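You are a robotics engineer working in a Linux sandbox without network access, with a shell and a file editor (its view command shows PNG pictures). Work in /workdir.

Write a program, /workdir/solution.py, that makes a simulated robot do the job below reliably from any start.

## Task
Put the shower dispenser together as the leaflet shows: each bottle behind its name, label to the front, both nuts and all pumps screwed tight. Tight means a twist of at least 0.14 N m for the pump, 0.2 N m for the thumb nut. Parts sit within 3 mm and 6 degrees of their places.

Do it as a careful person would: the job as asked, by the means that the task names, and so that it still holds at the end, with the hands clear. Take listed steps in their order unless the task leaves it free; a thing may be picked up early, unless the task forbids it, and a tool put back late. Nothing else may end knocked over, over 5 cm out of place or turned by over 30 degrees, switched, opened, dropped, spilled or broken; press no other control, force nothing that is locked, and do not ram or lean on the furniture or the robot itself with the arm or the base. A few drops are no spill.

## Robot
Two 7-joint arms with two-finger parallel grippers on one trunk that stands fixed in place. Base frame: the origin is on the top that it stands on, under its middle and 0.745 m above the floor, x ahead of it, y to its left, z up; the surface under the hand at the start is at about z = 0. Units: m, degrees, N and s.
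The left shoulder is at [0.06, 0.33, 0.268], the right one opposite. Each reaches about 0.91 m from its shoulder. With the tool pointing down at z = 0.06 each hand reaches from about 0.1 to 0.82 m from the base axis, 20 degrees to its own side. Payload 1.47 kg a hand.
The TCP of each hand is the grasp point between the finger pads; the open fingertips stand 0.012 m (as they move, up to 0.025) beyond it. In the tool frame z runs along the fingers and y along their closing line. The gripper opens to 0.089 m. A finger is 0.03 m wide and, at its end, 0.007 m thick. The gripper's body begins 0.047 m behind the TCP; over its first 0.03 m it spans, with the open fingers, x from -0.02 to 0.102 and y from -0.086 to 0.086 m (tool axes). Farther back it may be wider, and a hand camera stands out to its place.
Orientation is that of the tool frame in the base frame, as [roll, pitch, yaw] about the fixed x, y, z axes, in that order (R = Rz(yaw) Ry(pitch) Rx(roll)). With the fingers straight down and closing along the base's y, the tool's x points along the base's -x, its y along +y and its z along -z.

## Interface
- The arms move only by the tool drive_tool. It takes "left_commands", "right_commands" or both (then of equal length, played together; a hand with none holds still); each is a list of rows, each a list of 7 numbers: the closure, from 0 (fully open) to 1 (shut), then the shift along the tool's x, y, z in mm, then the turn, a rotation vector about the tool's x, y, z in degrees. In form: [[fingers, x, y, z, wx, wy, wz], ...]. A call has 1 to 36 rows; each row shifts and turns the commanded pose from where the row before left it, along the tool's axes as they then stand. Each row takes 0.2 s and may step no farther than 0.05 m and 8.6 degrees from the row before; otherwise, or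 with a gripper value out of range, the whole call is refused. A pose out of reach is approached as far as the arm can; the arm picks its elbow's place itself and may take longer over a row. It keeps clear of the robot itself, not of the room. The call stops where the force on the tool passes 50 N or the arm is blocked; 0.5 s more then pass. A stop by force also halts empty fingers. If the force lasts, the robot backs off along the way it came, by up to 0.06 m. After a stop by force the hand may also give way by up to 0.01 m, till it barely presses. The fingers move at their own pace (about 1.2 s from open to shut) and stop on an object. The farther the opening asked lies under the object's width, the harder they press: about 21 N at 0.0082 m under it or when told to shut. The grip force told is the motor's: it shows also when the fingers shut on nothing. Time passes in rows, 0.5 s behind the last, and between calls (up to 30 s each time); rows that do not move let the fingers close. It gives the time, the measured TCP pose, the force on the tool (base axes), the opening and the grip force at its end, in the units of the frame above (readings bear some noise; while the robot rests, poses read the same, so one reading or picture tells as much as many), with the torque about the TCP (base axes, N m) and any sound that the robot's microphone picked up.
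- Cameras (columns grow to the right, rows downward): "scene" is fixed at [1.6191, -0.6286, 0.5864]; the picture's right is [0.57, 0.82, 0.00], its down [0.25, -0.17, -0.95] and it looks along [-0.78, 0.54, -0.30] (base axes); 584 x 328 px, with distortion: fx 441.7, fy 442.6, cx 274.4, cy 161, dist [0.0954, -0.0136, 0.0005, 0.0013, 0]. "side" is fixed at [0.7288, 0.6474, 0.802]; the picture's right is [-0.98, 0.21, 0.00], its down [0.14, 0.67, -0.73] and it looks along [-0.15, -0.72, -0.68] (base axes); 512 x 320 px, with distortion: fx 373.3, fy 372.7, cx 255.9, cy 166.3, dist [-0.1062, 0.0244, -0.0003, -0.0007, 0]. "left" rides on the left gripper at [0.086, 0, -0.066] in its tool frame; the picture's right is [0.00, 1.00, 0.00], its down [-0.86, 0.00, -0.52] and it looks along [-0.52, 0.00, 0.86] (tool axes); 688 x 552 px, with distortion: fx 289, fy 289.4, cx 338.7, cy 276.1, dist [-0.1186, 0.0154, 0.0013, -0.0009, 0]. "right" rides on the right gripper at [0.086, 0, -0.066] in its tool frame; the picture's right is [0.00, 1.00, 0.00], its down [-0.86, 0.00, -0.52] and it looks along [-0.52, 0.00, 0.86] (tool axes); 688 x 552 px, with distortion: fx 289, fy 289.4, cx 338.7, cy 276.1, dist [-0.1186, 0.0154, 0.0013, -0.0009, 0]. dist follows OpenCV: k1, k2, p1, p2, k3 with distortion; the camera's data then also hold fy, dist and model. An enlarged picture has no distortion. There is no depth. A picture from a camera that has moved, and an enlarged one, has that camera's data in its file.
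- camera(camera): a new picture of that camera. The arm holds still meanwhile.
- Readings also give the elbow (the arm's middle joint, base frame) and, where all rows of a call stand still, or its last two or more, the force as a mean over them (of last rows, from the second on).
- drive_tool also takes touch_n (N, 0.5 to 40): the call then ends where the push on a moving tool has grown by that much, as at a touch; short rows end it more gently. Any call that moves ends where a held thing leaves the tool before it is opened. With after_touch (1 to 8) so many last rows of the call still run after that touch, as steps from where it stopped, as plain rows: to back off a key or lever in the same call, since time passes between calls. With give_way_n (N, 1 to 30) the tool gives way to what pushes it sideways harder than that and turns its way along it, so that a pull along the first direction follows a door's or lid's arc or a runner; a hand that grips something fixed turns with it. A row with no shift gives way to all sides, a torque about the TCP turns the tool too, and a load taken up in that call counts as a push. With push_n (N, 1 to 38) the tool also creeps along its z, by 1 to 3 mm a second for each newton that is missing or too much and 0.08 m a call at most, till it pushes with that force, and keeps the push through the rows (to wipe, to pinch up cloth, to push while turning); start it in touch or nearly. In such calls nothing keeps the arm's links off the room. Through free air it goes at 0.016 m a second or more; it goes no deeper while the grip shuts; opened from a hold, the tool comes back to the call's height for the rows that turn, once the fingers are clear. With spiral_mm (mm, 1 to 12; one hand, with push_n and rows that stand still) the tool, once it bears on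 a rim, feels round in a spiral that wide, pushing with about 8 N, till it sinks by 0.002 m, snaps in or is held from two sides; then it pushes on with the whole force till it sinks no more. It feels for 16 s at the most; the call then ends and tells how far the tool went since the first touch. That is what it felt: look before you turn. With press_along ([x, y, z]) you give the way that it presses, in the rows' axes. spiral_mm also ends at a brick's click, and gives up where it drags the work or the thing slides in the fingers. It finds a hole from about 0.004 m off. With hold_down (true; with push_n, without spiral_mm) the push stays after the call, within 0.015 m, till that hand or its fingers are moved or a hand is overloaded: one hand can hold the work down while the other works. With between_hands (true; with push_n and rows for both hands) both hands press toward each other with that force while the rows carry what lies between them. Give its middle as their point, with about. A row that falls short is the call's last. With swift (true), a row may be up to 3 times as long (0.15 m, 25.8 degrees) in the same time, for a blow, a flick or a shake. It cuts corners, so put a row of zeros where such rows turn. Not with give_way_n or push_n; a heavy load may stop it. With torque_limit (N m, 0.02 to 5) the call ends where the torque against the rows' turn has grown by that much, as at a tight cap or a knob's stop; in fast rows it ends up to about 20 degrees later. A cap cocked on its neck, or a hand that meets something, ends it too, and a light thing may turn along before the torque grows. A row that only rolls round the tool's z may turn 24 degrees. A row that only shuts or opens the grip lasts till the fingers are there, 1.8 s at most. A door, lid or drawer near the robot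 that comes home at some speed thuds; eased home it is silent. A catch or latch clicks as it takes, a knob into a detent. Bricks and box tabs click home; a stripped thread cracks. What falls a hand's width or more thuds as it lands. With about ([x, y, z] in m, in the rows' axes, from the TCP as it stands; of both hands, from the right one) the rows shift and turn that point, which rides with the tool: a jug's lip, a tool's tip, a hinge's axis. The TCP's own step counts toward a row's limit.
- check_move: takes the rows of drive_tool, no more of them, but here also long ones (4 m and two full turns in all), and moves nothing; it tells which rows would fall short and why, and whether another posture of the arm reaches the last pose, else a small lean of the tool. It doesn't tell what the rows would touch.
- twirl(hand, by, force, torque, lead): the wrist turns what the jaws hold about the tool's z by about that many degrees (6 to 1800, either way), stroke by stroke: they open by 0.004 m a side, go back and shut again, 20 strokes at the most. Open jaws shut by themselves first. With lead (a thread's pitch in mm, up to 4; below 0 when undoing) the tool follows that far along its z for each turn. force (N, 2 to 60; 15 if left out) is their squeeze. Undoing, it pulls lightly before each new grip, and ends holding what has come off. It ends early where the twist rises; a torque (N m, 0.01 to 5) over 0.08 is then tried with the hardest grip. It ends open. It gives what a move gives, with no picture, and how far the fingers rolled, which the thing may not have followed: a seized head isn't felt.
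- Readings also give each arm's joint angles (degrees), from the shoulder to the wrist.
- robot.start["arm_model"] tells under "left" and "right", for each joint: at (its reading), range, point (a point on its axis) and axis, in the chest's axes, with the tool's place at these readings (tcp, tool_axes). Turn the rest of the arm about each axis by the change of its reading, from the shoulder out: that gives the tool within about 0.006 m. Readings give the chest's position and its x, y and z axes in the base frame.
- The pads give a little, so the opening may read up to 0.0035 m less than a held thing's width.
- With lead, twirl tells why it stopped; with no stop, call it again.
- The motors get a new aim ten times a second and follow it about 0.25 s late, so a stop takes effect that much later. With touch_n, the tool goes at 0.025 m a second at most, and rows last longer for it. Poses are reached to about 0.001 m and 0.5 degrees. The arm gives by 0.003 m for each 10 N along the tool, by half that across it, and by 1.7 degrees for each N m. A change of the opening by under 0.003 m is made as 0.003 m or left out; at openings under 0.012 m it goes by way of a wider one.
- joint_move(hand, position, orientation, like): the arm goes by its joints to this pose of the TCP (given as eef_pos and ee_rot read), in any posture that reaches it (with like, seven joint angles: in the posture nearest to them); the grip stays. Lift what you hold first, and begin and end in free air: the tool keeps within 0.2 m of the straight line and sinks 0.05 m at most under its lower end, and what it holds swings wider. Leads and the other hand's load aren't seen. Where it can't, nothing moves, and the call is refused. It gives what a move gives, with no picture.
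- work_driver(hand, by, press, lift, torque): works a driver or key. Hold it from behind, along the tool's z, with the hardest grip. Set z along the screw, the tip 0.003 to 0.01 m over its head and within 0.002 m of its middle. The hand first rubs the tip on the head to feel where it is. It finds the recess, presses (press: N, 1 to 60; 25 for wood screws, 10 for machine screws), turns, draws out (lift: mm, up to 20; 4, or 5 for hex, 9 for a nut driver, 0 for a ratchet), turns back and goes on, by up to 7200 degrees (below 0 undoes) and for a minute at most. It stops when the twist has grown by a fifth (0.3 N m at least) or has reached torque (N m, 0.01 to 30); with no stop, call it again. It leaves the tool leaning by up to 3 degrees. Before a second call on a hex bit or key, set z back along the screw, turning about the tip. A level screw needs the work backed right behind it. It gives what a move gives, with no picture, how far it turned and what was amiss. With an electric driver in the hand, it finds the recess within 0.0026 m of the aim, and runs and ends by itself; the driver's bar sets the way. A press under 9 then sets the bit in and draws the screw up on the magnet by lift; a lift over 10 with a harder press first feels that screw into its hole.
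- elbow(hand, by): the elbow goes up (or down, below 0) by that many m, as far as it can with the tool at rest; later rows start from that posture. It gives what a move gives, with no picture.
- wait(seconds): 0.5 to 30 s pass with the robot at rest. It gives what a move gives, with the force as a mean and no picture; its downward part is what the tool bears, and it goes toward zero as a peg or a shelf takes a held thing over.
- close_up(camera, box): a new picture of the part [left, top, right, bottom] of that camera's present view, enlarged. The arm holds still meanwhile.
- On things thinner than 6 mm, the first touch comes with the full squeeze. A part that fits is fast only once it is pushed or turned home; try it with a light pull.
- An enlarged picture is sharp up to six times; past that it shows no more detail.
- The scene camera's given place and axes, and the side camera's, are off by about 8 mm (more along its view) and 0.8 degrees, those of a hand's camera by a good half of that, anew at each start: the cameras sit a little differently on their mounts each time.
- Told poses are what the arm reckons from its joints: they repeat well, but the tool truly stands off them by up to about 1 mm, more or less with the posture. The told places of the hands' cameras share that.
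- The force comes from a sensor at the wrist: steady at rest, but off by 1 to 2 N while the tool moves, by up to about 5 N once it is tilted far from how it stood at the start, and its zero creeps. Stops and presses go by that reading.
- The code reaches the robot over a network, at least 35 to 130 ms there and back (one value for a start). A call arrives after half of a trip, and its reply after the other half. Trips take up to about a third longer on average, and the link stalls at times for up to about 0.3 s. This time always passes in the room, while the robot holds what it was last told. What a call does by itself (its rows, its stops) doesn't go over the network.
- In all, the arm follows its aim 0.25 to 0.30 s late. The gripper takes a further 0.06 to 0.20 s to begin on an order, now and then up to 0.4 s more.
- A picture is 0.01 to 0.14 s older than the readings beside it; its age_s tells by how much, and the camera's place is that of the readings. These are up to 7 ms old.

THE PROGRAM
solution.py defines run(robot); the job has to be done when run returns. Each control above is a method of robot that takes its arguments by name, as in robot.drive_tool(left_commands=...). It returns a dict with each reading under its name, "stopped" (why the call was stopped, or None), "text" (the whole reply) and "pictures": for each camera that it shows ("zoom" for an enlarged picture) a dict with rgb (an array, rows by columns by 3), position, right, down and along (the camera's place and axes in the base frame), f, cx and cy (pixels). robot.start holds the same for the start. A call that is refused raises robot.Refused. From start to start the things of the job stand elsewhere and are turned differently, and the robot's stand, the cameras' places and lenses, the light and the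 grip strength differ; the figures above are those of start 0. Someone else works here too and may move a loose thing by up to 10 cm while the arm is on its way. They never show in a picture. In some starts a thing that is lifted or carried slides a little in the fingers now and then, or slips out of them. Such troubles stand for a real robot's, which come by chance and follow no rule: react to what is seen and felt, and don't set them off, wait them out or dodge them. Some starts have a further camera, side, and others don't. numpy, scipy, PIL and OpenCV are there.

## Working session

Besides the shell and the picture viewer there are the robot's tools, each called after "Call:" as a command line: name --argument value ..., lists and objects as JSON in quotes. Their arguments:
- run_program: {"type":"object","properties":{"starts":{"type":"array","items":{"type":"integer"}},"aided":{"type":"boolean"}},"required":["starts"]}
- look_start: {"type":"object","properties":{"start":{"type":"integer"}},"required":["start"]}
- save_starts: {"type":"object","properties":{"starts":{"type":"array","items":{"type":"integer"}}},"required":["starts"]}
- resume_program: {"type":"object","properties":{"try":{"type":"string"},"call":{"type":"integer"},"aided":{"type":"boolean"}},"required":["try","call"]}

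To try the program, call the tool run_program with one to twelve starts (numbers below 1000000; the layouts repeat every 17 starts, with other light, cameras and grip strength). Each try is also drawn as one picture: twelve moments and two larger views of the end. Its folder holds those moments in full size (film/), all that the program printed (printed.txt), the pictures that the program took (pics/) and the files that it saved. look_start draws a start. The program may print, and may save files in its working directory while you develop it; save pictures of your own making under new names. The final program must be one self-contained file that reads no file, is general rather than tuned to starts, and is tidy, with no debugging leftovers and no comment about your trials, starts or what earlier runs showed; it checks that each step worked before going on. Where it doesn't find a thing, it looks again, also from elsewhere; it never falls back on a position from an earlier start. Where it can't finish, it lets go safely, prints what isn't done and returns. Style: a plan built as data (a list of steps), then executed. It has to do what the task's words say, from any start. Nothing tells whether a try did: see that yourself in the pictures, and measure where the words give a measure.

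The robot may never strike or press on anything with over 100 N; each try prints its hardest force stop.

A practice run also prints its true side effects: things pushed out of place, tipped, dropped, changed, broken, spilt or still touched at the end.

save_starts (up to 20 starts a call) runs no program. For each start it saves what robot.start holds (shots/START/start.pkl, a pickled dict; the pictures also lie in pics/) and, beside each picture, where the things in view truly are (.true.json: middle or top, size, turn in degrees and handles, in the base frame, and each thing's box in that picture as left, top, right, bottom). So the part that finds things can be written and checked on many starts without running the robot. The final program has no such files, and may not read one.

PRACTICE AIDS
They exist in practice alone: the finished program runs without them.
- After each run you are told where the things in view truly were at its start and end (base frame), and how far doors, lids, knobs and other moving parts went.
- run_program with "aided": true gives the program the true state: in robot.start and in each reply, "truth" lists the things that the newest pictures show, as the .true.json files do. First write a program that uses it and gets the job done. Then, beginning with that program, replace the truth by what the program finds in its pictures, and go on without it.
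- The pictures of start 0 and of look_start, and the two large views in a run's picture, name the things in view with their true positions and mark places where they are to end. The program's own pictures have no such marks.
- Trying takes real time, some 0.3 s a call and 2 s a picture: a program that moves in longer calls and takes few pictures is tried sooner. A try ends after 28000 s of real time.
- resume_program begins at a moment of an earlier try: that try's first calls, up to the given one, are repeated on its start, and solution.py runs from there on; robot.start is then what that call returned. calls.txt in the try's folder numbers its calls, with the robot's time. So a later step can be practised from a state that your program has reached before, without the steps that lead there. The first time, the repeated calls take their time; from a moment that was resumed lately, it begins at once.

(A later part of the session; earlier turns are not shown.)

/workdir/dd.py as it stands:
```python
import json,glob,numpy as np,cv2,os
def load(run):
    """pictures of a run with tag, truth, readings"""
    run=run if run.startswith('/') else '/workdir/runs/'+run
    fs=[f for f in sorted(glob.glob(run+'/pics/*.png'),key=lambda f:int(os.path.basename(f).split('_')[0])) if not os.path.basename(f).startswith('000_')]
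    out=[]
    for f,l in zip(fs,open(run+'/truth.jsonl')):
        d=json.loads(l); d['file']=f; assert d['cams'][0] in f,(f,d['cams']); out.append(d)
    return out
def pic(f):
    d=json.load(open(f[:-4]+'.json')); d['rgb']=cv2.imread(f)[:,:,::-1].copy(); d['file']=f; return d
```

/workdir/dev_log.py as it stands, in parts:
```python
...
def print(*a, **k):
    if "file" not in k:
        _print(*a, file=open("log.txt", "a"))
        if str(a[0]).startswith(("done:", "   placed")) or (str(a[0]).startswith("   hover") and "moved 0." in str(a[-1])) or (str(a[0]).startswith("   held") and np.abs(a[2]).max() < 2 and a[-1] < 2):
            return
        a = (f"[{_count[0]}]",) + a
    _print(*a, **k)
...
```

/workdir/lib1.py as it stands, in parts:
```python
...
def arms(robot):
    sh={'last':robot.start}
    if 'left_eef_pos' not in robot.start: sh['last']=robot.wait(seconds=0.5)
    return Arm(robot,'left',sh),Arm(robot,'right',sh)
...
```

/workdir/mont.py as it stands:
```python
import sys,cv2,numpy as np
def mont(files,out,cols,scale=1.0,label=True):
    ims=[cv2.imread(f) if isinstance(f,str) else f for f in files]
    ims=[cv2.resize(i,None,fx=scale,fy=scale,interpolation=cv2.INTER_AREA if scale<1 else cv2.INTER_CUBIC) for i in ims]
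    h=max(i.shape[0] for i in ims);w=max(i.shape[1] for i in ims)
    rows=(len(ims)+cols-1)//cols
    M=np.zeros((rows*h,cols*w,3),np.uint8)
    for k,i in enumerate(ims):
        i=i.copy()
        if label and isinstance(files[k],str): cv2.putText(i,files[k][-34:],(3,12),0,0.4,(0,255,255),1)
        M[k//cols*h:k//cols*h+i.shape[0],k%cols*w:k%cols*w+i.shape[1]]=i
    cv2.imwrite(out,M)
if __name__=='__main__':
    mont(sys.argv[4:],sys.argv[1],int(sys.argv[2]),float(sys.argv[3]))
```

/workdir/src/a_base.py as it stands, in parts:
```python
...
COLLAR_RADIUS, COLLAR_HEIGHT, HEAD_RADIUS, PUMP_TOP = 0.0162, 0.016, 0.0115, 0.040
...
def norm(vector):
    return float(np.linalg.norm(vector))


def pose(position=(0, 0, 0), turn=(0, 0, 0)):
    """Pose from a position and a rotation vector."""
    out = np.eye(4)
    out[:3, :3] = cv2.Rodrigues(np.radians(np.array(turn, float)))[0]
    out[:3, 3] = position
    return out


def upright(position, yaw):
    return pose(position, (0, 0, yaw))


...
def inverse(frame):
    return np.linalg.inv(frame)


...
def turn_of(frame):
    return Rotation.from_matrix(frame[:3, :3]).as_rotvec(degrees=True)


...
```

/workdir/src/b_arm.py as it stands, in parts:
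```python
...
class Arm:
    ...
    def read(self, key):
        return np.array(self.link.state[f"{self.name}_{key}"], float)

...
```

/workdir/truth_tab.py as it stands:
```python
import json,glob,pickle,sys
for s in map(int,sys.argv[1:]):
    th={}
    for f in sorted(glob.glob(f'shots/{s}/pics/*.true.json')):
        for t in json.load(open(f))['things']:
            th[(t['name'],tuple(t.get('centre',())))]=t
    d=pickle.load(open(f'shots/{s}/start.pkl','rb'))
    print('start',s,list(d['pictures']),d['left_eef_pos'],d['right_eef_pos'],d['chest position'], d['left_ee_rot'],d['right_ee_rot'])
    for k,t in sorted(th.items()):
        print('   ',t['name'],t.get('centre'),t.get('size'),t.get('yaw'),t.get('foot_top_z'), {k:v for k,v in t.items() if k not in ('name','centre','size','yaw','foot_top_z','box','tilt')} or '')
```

View /workdir/runs/019_start12/film.png

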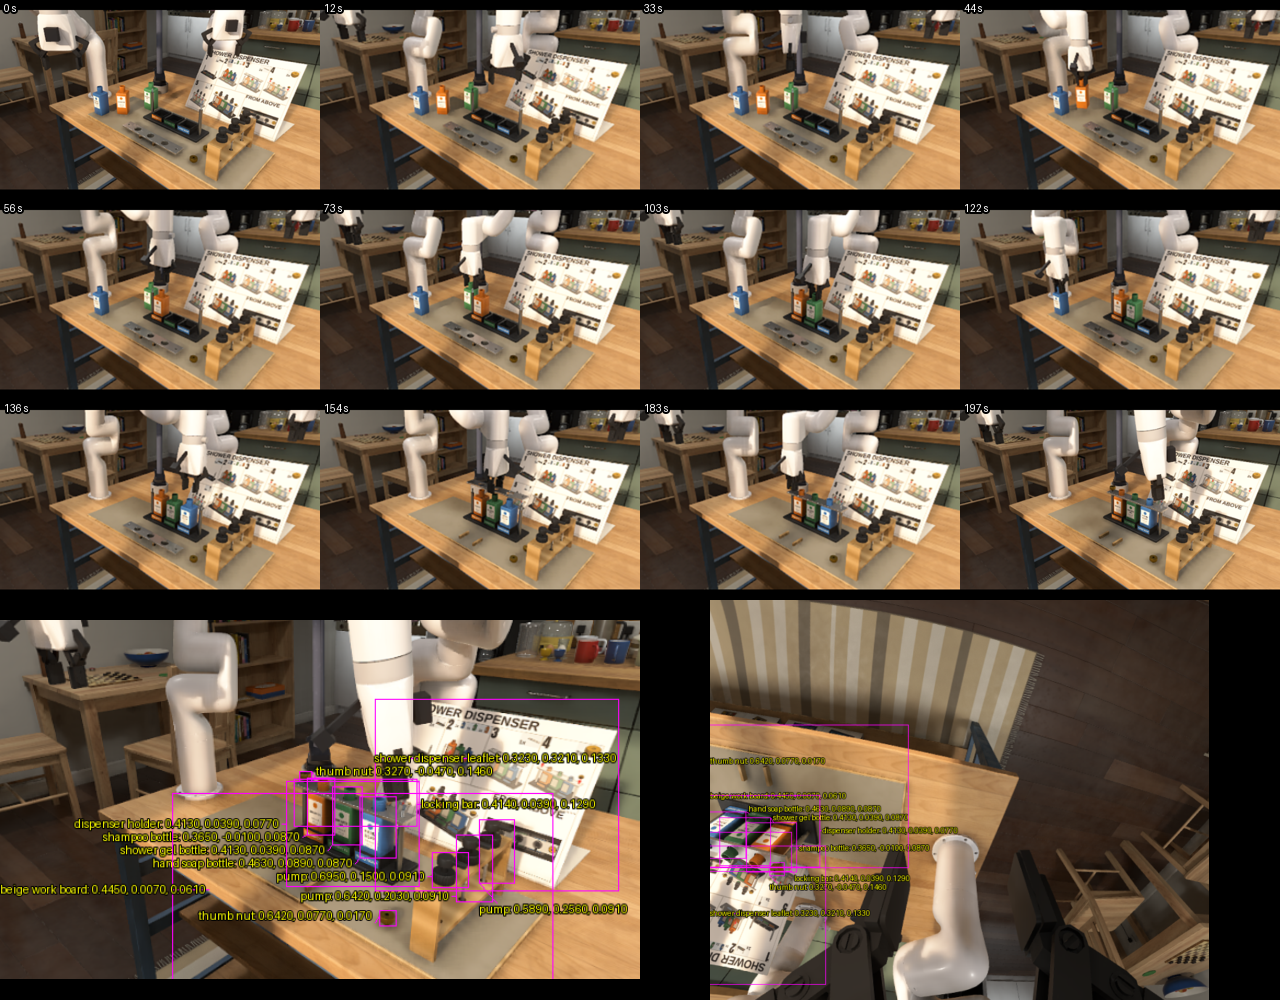

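```bash
cd /workdir; python3 - <<'E'
import dd
for r in ['019_start12']:
    for d in dd.load(r):
        t=[x for x in d['truth'] if 'leaflet' in x['name']]
        print(d['call'],d['tag'],t[0]['centre'] if t else None,t[0]['yaw'] if t else None)
E
cat fk.py; python3 truth_tab.py 2>/dev/null | head -40
```

```text
4 survey [0.305, 0.327, 0.133] 42.0
6 survey [0.305, 0.327, 0.133] 42.0
8 survey [0.305, 0.327, 0.133] 42.0
10 survey [0.305, 0.327, 0.133] 42.0
13 survey [0.323, 0.321, 0.133] 44.0
15 survey [0.323, 0.321, 0.133] 44.0
17 survey [0.323, 0.321, 0.133] 44.0
22 survey [0.323, 0.321, 0.133] 44.0
24 hover shampoo bottle [0.323, 0.321, 0.133] 44.0
30 held shampoo bottle [0.323, 0.321, 0.133] 44.0
35 placed shampoo bottle [0.323, 0.321, 0.133] 44.0
42 hover shower gel bottle [0.323, 0.321, 0.133] 44.0
48 held shower gel bottle [0.323, 0.321, 0.133] 44.0
54 placed shower gel bottle [0.323, 0.321, 0.133] 44.0
61 hover hand soap bottle [0.323, 0.321, 0.133] 44.0
67 held hand soap bottle [0.323, 0.321, 0.133] 44.0
72 placed hand soap bottle [0.323, 0.321, 0.133] 44.0
77 hover locking bar [0.323, 0.321, 0.133] 44.0
83 held locking bar [0.323, 0.321, 0.133] 44.0
88 placed locking bar [0.323, 0.321, 0.133] 44.0
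92 hover thumb nut 1 [0.323, 0.321, 0.133] 44.0
98 held thumb nut 1 [0.323, 0.321, 0.133] 44.0
103 placed thumb nut 1 [0.323, 0.321, 0.133] 44.0
105 hover thumb nut 2 [0.323, 0.321, 0.133] 44.0
import pickle,numpy as np
from scipy.spatial.transform import Rotation as Rot
from scipy.optimize import least_squares
M=pickle.load(open('/workdir/shots/1/start.pkl','rb'))['arm_model']
def fk(h,q):
    m=M[h]; T=np.eye(4)
    for p,a,d in zip(m['point'],m['axis'],np.array(q)-m['at']):
        R=Rot.from_rotvec(np.array(a)/np.linalg.norm(a)*np.radians(d)).as_matrix(); X=np.eye(4); X[:3,:3]=R; X[:3,3]=p-R@p; T=T@X
    E=np.eye(4); E[:3,:3]=np.array(m['tool_axes']).T; E[:3,3]=m['tcp']
    T=T@E; T[2,3]+=.268; return T
def ik(h,T,j3,q0):
    def f(x):
        q=np.r_[x[:2],j3,x[2:]]; F=fk(h,q); return np.r_[(F[:3,3]-T[:3,3])*1000,Rot.from_matrix(F[:3,:3].T@T[:3,:3]).as_rotvec(degrees=True)]
    x=least_squares(f,np.delete(q0,2)).x; return np.r_[x[:2],j3,x[2:]]
if __name__=='__main__':
  for q0 in ([0,12,0,91,0,78,0],[0,40,0,130,0,90,0],[0,40,0,70,0,30,0],[0,-20,0,60,0,80,0]):
    q0=np.array(q0,float);T=fk('left',q0)
    for j3 in (25,45,70):
        q=ik('left',T,j3,q0); d=[fk('left',q0+(q-q0)*s)[:3,3]-T[:3,3] for s in np.linspace(0,1,11)]
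        print(T[:3,3].round(2),j3,q.round(),(max(d,key=np.linalg.norm)*1000).round(1))
```

```bash
cd /workdir; python3 - <<'E'
import dd,mont
L=dd.load('019_start7')
print([(i,d['tag']) for i,d in enumerate(L)])
mont.mont([d['file'] for d in L[:8]],'v/a.png',3,0.9)
E
```

```text
[(0, 'survey'), (1, 'survey'), (2, 'survey'), (3, 'survey'), (4, 'survey'), (5, 'survey'), (6, 'survey'), (7, 'survey'), (8, 'hover shampoo bottle'), (9, 'held shampoo bottle'), (10, 'placed shampoo bottle'), (11, 'hover shower gel bottle'), (12, 'held shower gel bottle'), (13, 'placed shower gel bottle'), (14, 'hover hand soap bottle'), (15, 'held hand soap bottle'), (16, 'placed hand soap bottle'), (17, 'hover locking bar'), (18, 'held locking bar'), (19, 'placed locking bar'), (20, 'hover thumb nut 1'), (21, 'held thumb nut 1'), (22, 'placed thumb nut 1'), (23, 'hover thumb nut 2'), (24, 'held thumb nut 2'), (25, 'placed thumb nut 2'), (26, 'hover pump 1'), (27, 'held pump 1'), (28, 'inserted pump 1'), (29, 'placed pump 1'), (30, 'hover pump 2'), (31, 'held pump 2'), (32, 'inserted pump 2'), (33, 'placed pump 2'), (34, 'hover pump 3'), (35, 'held pump 3'), (36, 'inserted pump 3'), (37, 'placed pump 3'), (38, 'inspect'), (39, 'inspect')]
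```

View /workdir/v/a.png

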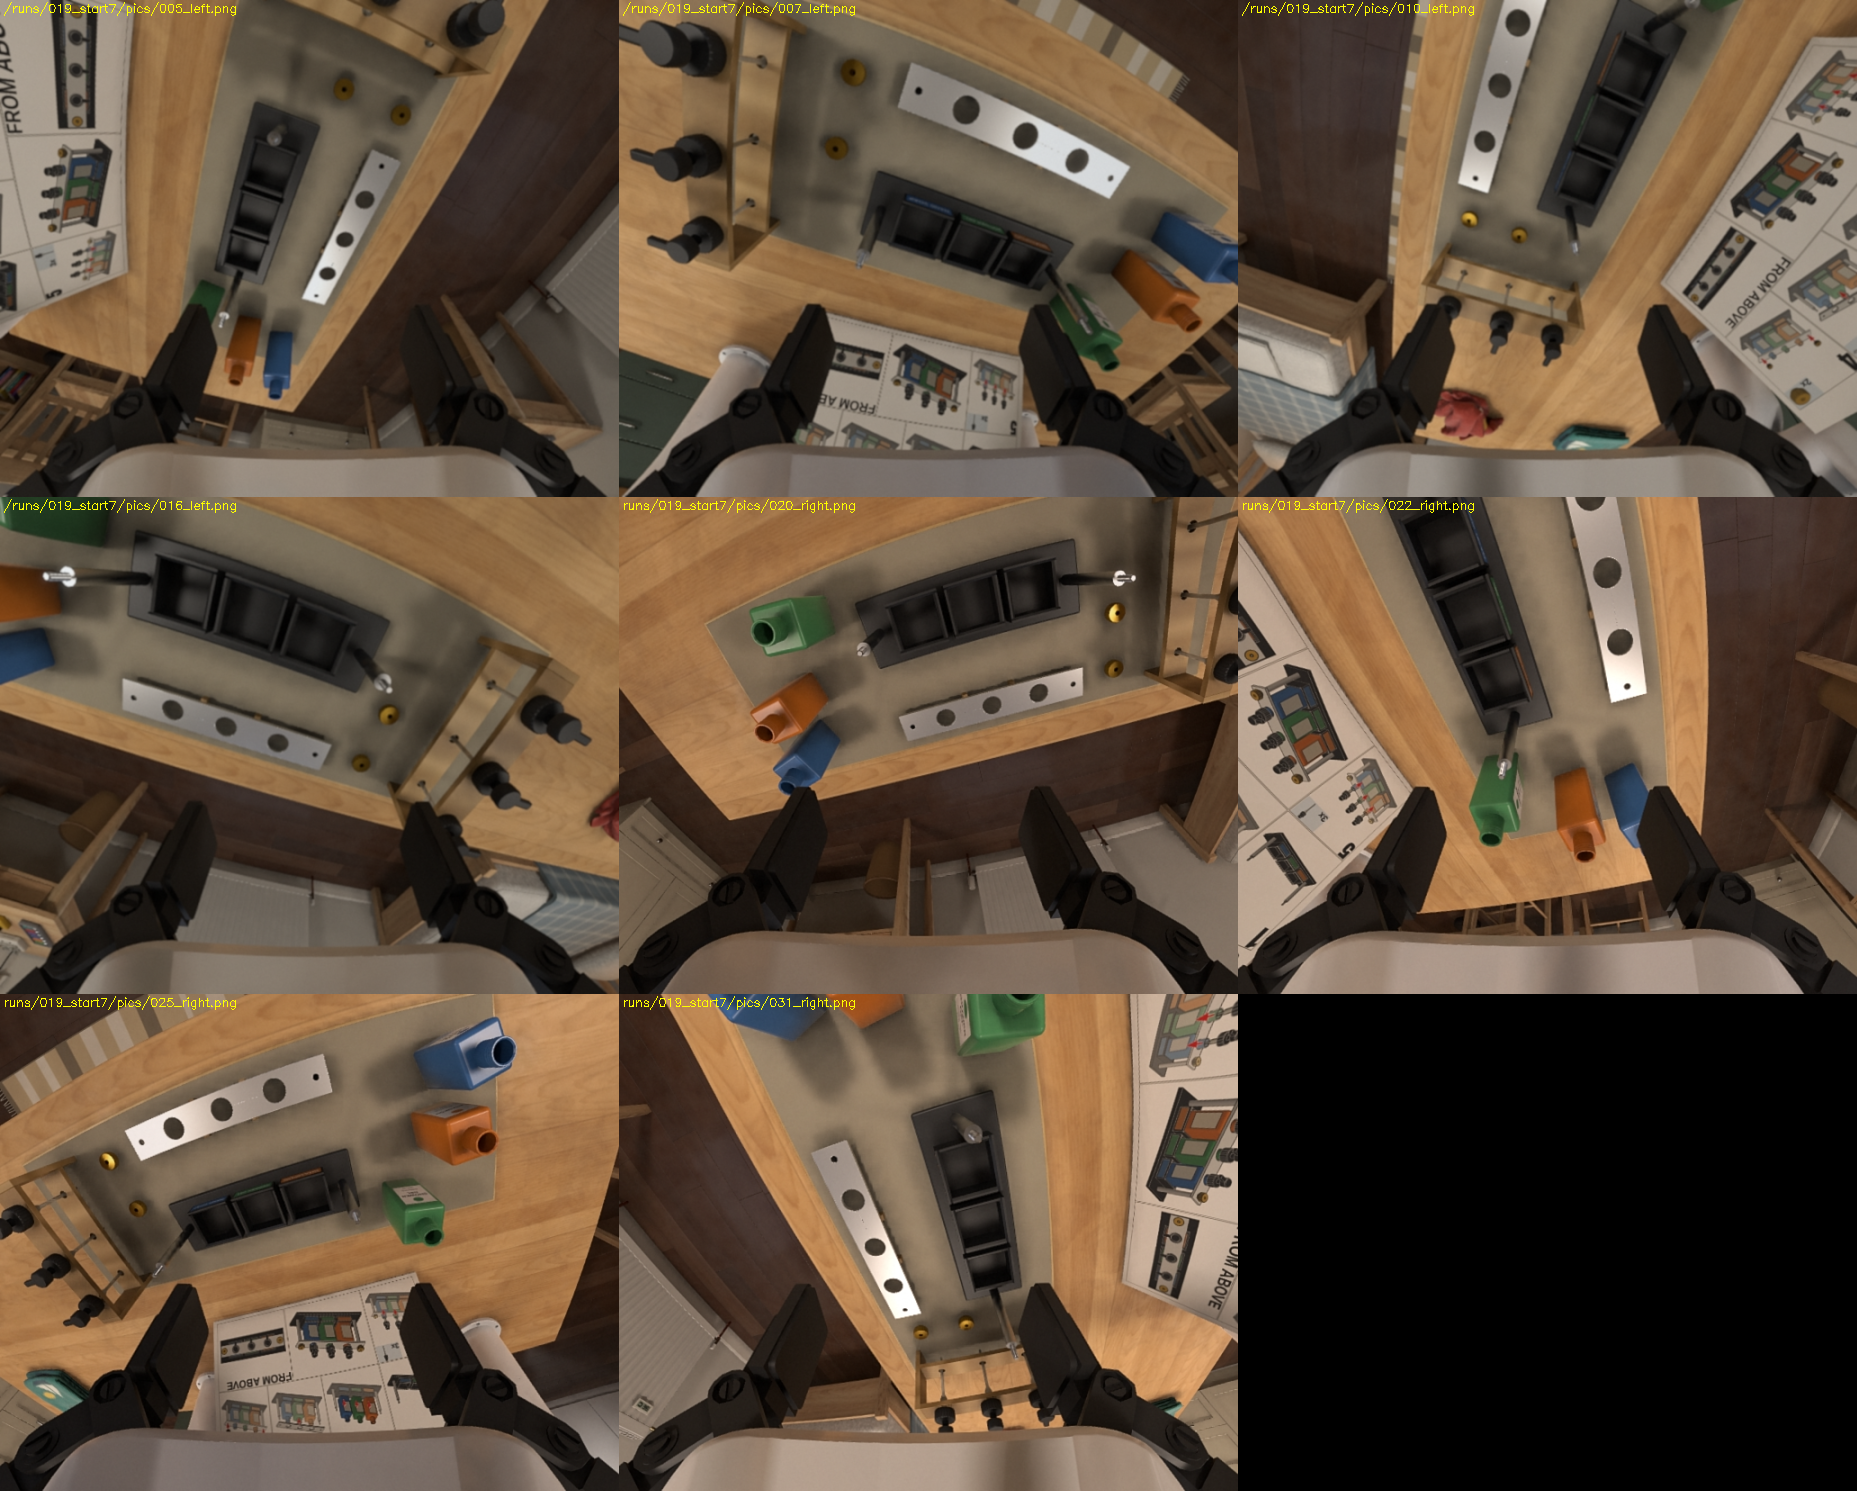

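```bash
cd /workdir; python3 - <<'E'
import dd,mont
L=dd.load('019_start7')
mont.mont([L[i]['file'] for i in (8,9,10,14,15,16,17,18,19)],'v/a.png',3,0.9)
mont.mont([L[i]['file'] for i in (20,21,22,26,27,28,29,38,39)],'v/b.png',3,0.9)
E
```

```text
(no output)
```

View /workdir/v/a.png

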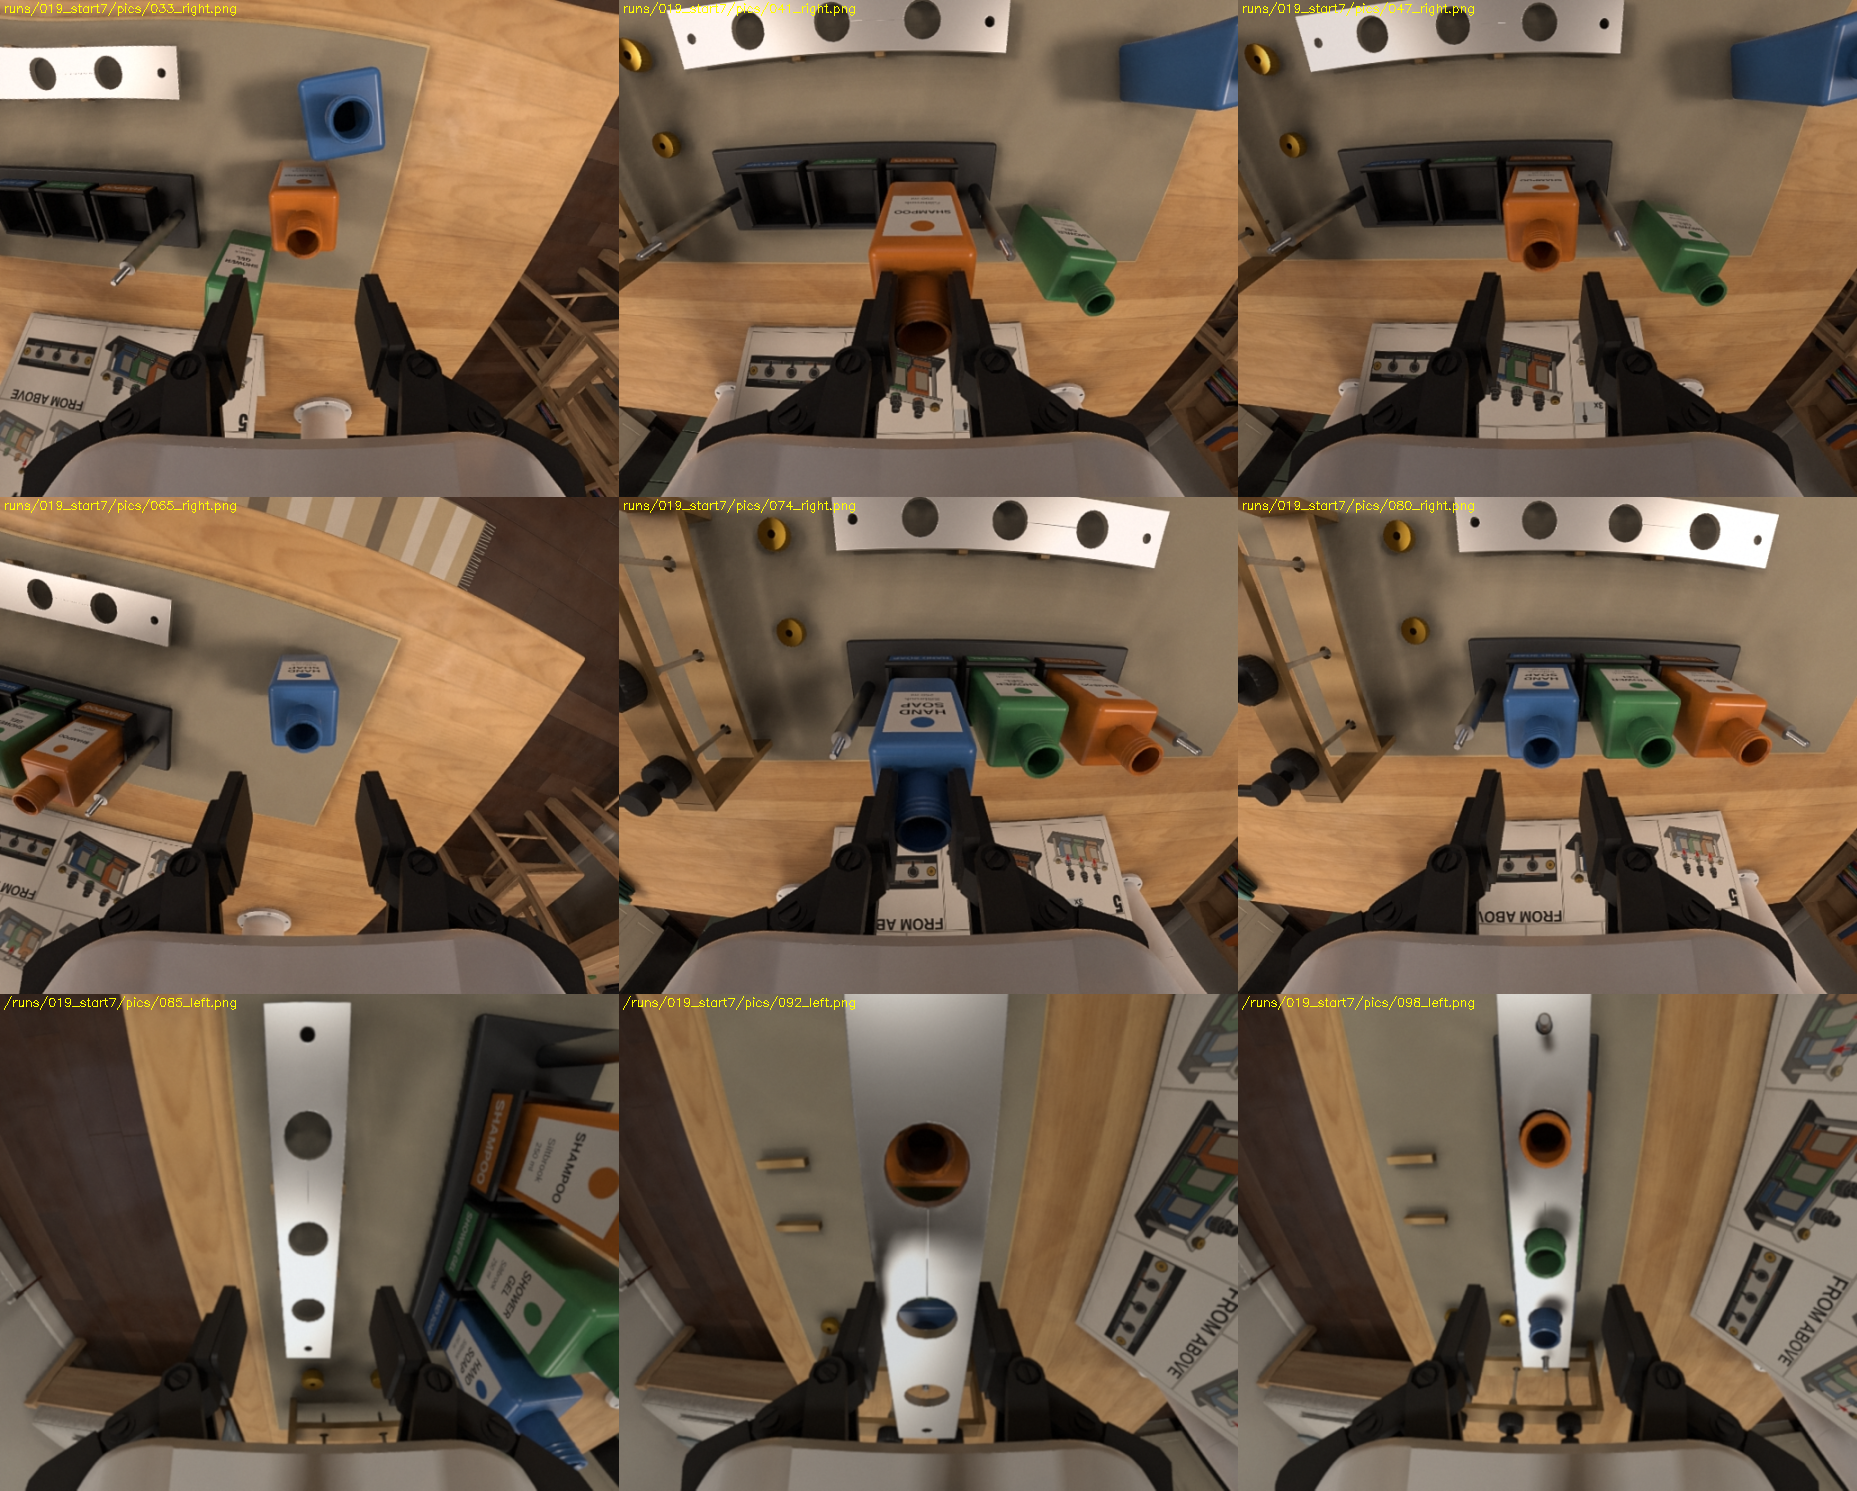

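View /workdir/v/b.png

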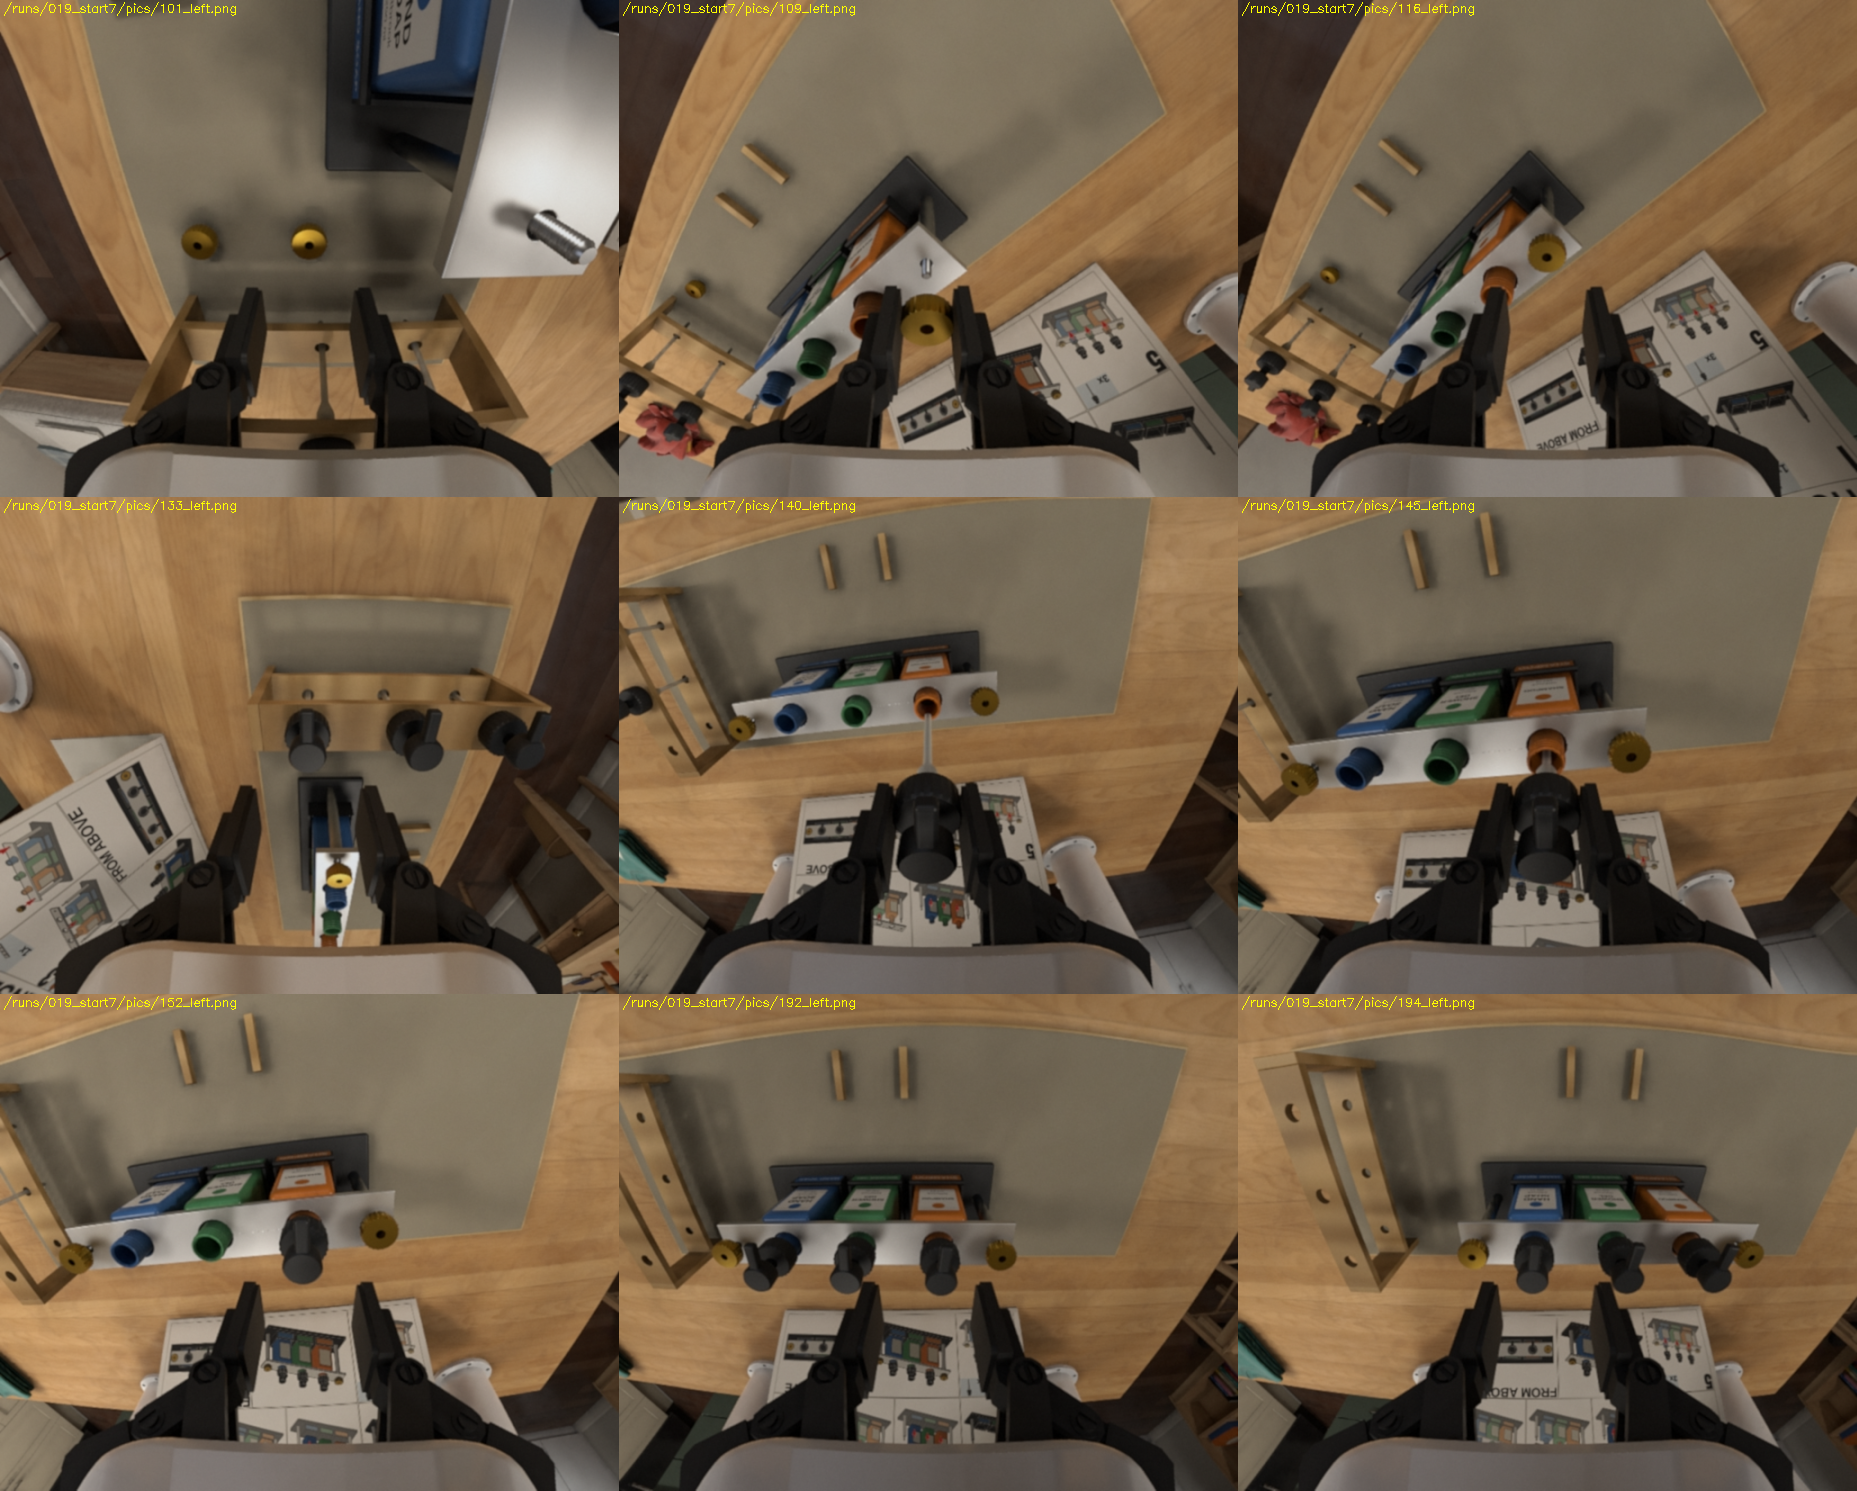

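```bash
cd /workdir
python3 - <<'E'
import mont,glob
fs=[f'shots/{i}/pics/000_{c}.png' for i in range(0,17) for c in ('left','right')]
mont.mont(fs,'v/a.png',8,0.34)
import json
print(json.load(open('runs/019_start7/pics/005_left.json')))
E
```

```text
{'position': [0.5349, 0.1799, 0.3756], 'right': [0.936, 0.3519, -0.0031], 'down': [0.3028, -0.801, 0.5165], 'along': [0.1793, -0.4844, -0.8562], 'f': 289.0, 'cx': 338.7, 'cy': 276.1, 'fy': 289.4, 'dist': [-0.1186, 0.0154, 0.0013, -0.0009, 0], 'model': 'radial', 'age_s': 0.039}
```

View /workdir/v/a.png

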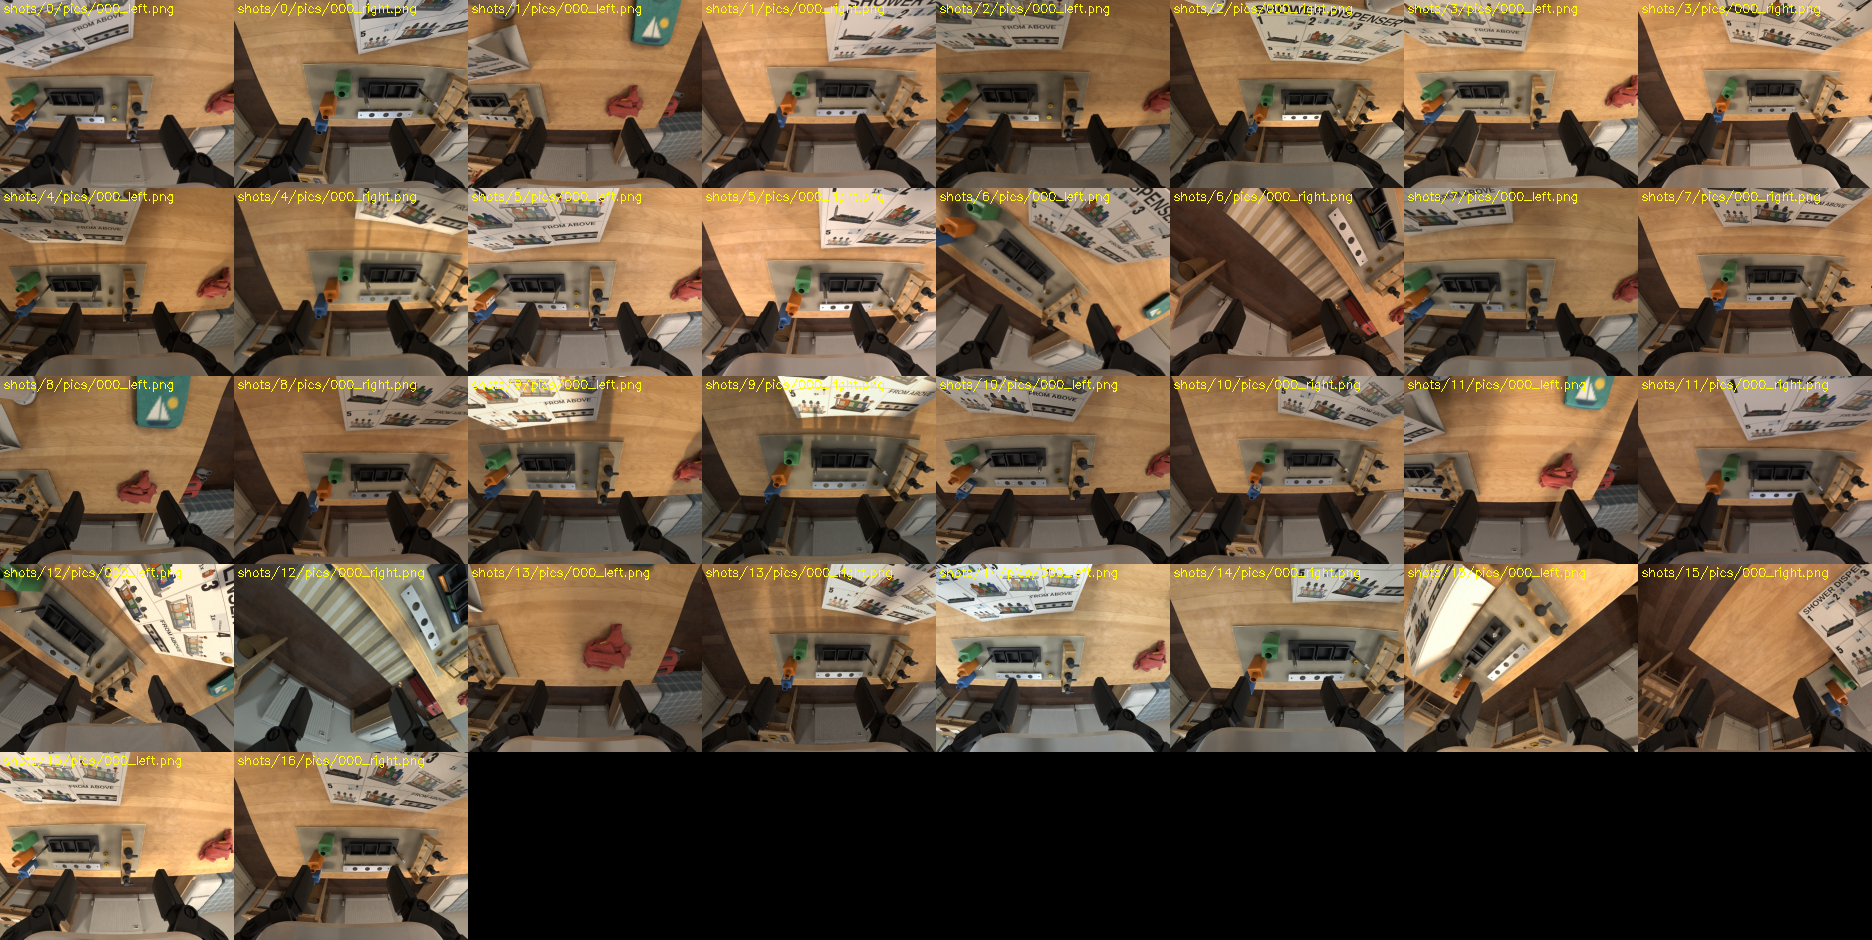

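```bash
cd /workdir; cat > vh.py <<'E'
"""offline harness: loads sources, rebuilds Views from saved runs"""
import re,json,glob,os,sys,types,numpy as np,cv2,dd
import pickle
G={}
def build(files=('a_base','b_arm','c_space','d_sight','e_bench')):
    for f in files:
        p=f'/workdir/src/{f}.py'
        if os.path.exists(p): exec(compile(open(p).read(),p,'exec'),G)
    return G
sys.modules['vhG']=types.ModuleType('vhG'); G=sys.modules['vhG'].__dict__
build(); globals().update({k:v for k,v in G.items() if not k.startswith('__')})
RUNS=['016_start1','016_start6','017_start1','017_start2','017_start3','017_start4','017_start5','017_start15']+['019_start%d'%i for i in (7,8,9,10,11,12,13,14,16,17,18,19)]
class FArm:
    def __init__(s,name): s.name=name; s.mount=G['Mount'](); s.tool=None; s.opening=.0888
def true_frame(t):
    c=np.array(t["centre"],float); yaw=t["yaw"]-90; z=t["foot_top_z"][0]
    if t["name"]=="pump": return upright((c[0],c[1],t["foot_top_z"][1]-PUMP_TOP),yaw)@pose((-0.0077,0,0))
    return upright((c[0],c[1],z),yaw)
def readings(run):
    out={};last={}
    for l in open(f'/workdir/runs/{run}/log.txt'):
        m=re.match(r'(\d+) \d+ ([lr]) \w+ \d+ .*?(\[[^\]]*\]) (\[[^\]]*\]) F .* op ([-\d.e]+)',l)
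        if m: last[m[2]]=(eval(m[3]),eval(m[4]),float(m[5]))
        m=re.match(r'(\d+) camera ([lr])',l)
        if m: out[int(m[1])]=last.get(m[2])
    return out
class Run:
    def __init__(s,run):
        s.name=run; s.L=[d for d in dd.load(run) if d['cam'] in('left','right')]; s.rd=readings(run); s.arms={n:FArm(n) for n in('left','right')}; s._v={}
    def view(s,i):
        if i not in s._v:
            d=s.L[i]; a=s.arms[d['cam']]; p,r,o=s.rd[d['call']]
            a.tool=pose(p,Rotation.from_euler('xyz',r,degrees=True).as_rotvec(degrees=True)); a.opening=o
            pic=dd.pic(d['file']); v=G['View'](pic,a); v.rgb=pic['rgb']; v.tool=a.tool; v.d=d; s._v[i]=v
        return s._v[i]
    def start_views(s):
        out=[]
        for n in('left','right'):
            pic=dd.pic(f'/workdir/runs/{s.name}/pics/000_{n}.png'); a=s.arms[n]
            T=np.eye(4); T[:3,:3]=np.array([pic['right'],pic['down'],pic['along']]).T; T[:3,3]=pic['position']
            a.tool=T@inverse(CAMT); a.opening=.0888; v=G['View'](pic,a); v.rgb=pic['rgb']; out.append(v)
        return out
    def tagged(s,t): return [i for i,d in enumerate(s.L) if d['tag'].startswith(t)]
    def truth(s,idx,name):
        out=[]
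        for i in np.atleast_1d(idx):
            for t in s.L[i]['truth']:
                if t['name']==name and not any(norm(true_frame(t)[:3,3]-f[:3,3])<.01 for f in out): out.append(true_frame(t))
        return out
CAMT=np.eye(4); _a=np.radians(31.1); CAMT[:3,:3]=np.array([[0,1,0],[-np.cos(_a),0,-np.sin(_a)],[-np.sin(_a),0,np.cos(_a)]]).T; CAMT[:3,3]=(.086,0,-.066)
def err(f,t):
    d=inverse(t)@f; return np.r_[d[:3,3]*1000,turn_of(d)]
def draw(view,parts,scene=(),scale=2,box=None,reach=3):
    im=cv2.resize(view.rgb[:,:,::-1],None,fx=scale,fy=scale,interpolation=cv2.INTER_CUBIC)
    allp=[]
    for p in parts:
        e=G['Edges'](view,p,scene,reach)
        for px,n,m,w in zip(e.pixels,e.normals,e.miss,e.weight):
            q=(px+.5)*scale-.5; cv2.circle(im,tuple(int(x) for x in np.round(q*8)),8,(0,255,255),-1,cv2.LINE_AA,3)
            if w>.3:
                q=(px+n*m+.5)*scale-.5; cv2.circle(im,tuple(int(x) for x in np.round(q*8)),6,(0,0,255),-1,cv2.LINE_AA,3)
        allp+=list(e.pixels)
    if box and len(allp):
        c=np.clip(np.mean(allp,0)*scale,box//2,np.array(im.shape[1::-1])-box//2).astype(int); im=im[c[1]-box//2:c[1]+box//2,c[0]-box//2:c[0]+box//2]
    return im
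np.set_printoptions(precision=1,suppress=True,linewidth=200)
E
python3 - <<'E'
import dd,cv2,numpy as np,mont
L=dd.load('019_start7');M=dd.load('019_start14')
def crop(d,x,y,w=130,s=4): 
    im=cv2.imread(d['file']); return cv2.resize(im[y-w//2:y+w//2,x-w//2:x+w//2],None,fx=s,fy=s,interpolation=cv2.INTER_CUBIC)
mont.mont([crop(M[20],342,265),crop(M[21],342,355),crop(M[22],342,280),crop(M[26],342,270),crop(M[27],342,360),crop(M[28],342,310),crop(M[8],342,250),crop(M[9],342,330),crop(M[29],342,280)],'v/a.png',3,1)
E
```

```text
(no output)
```

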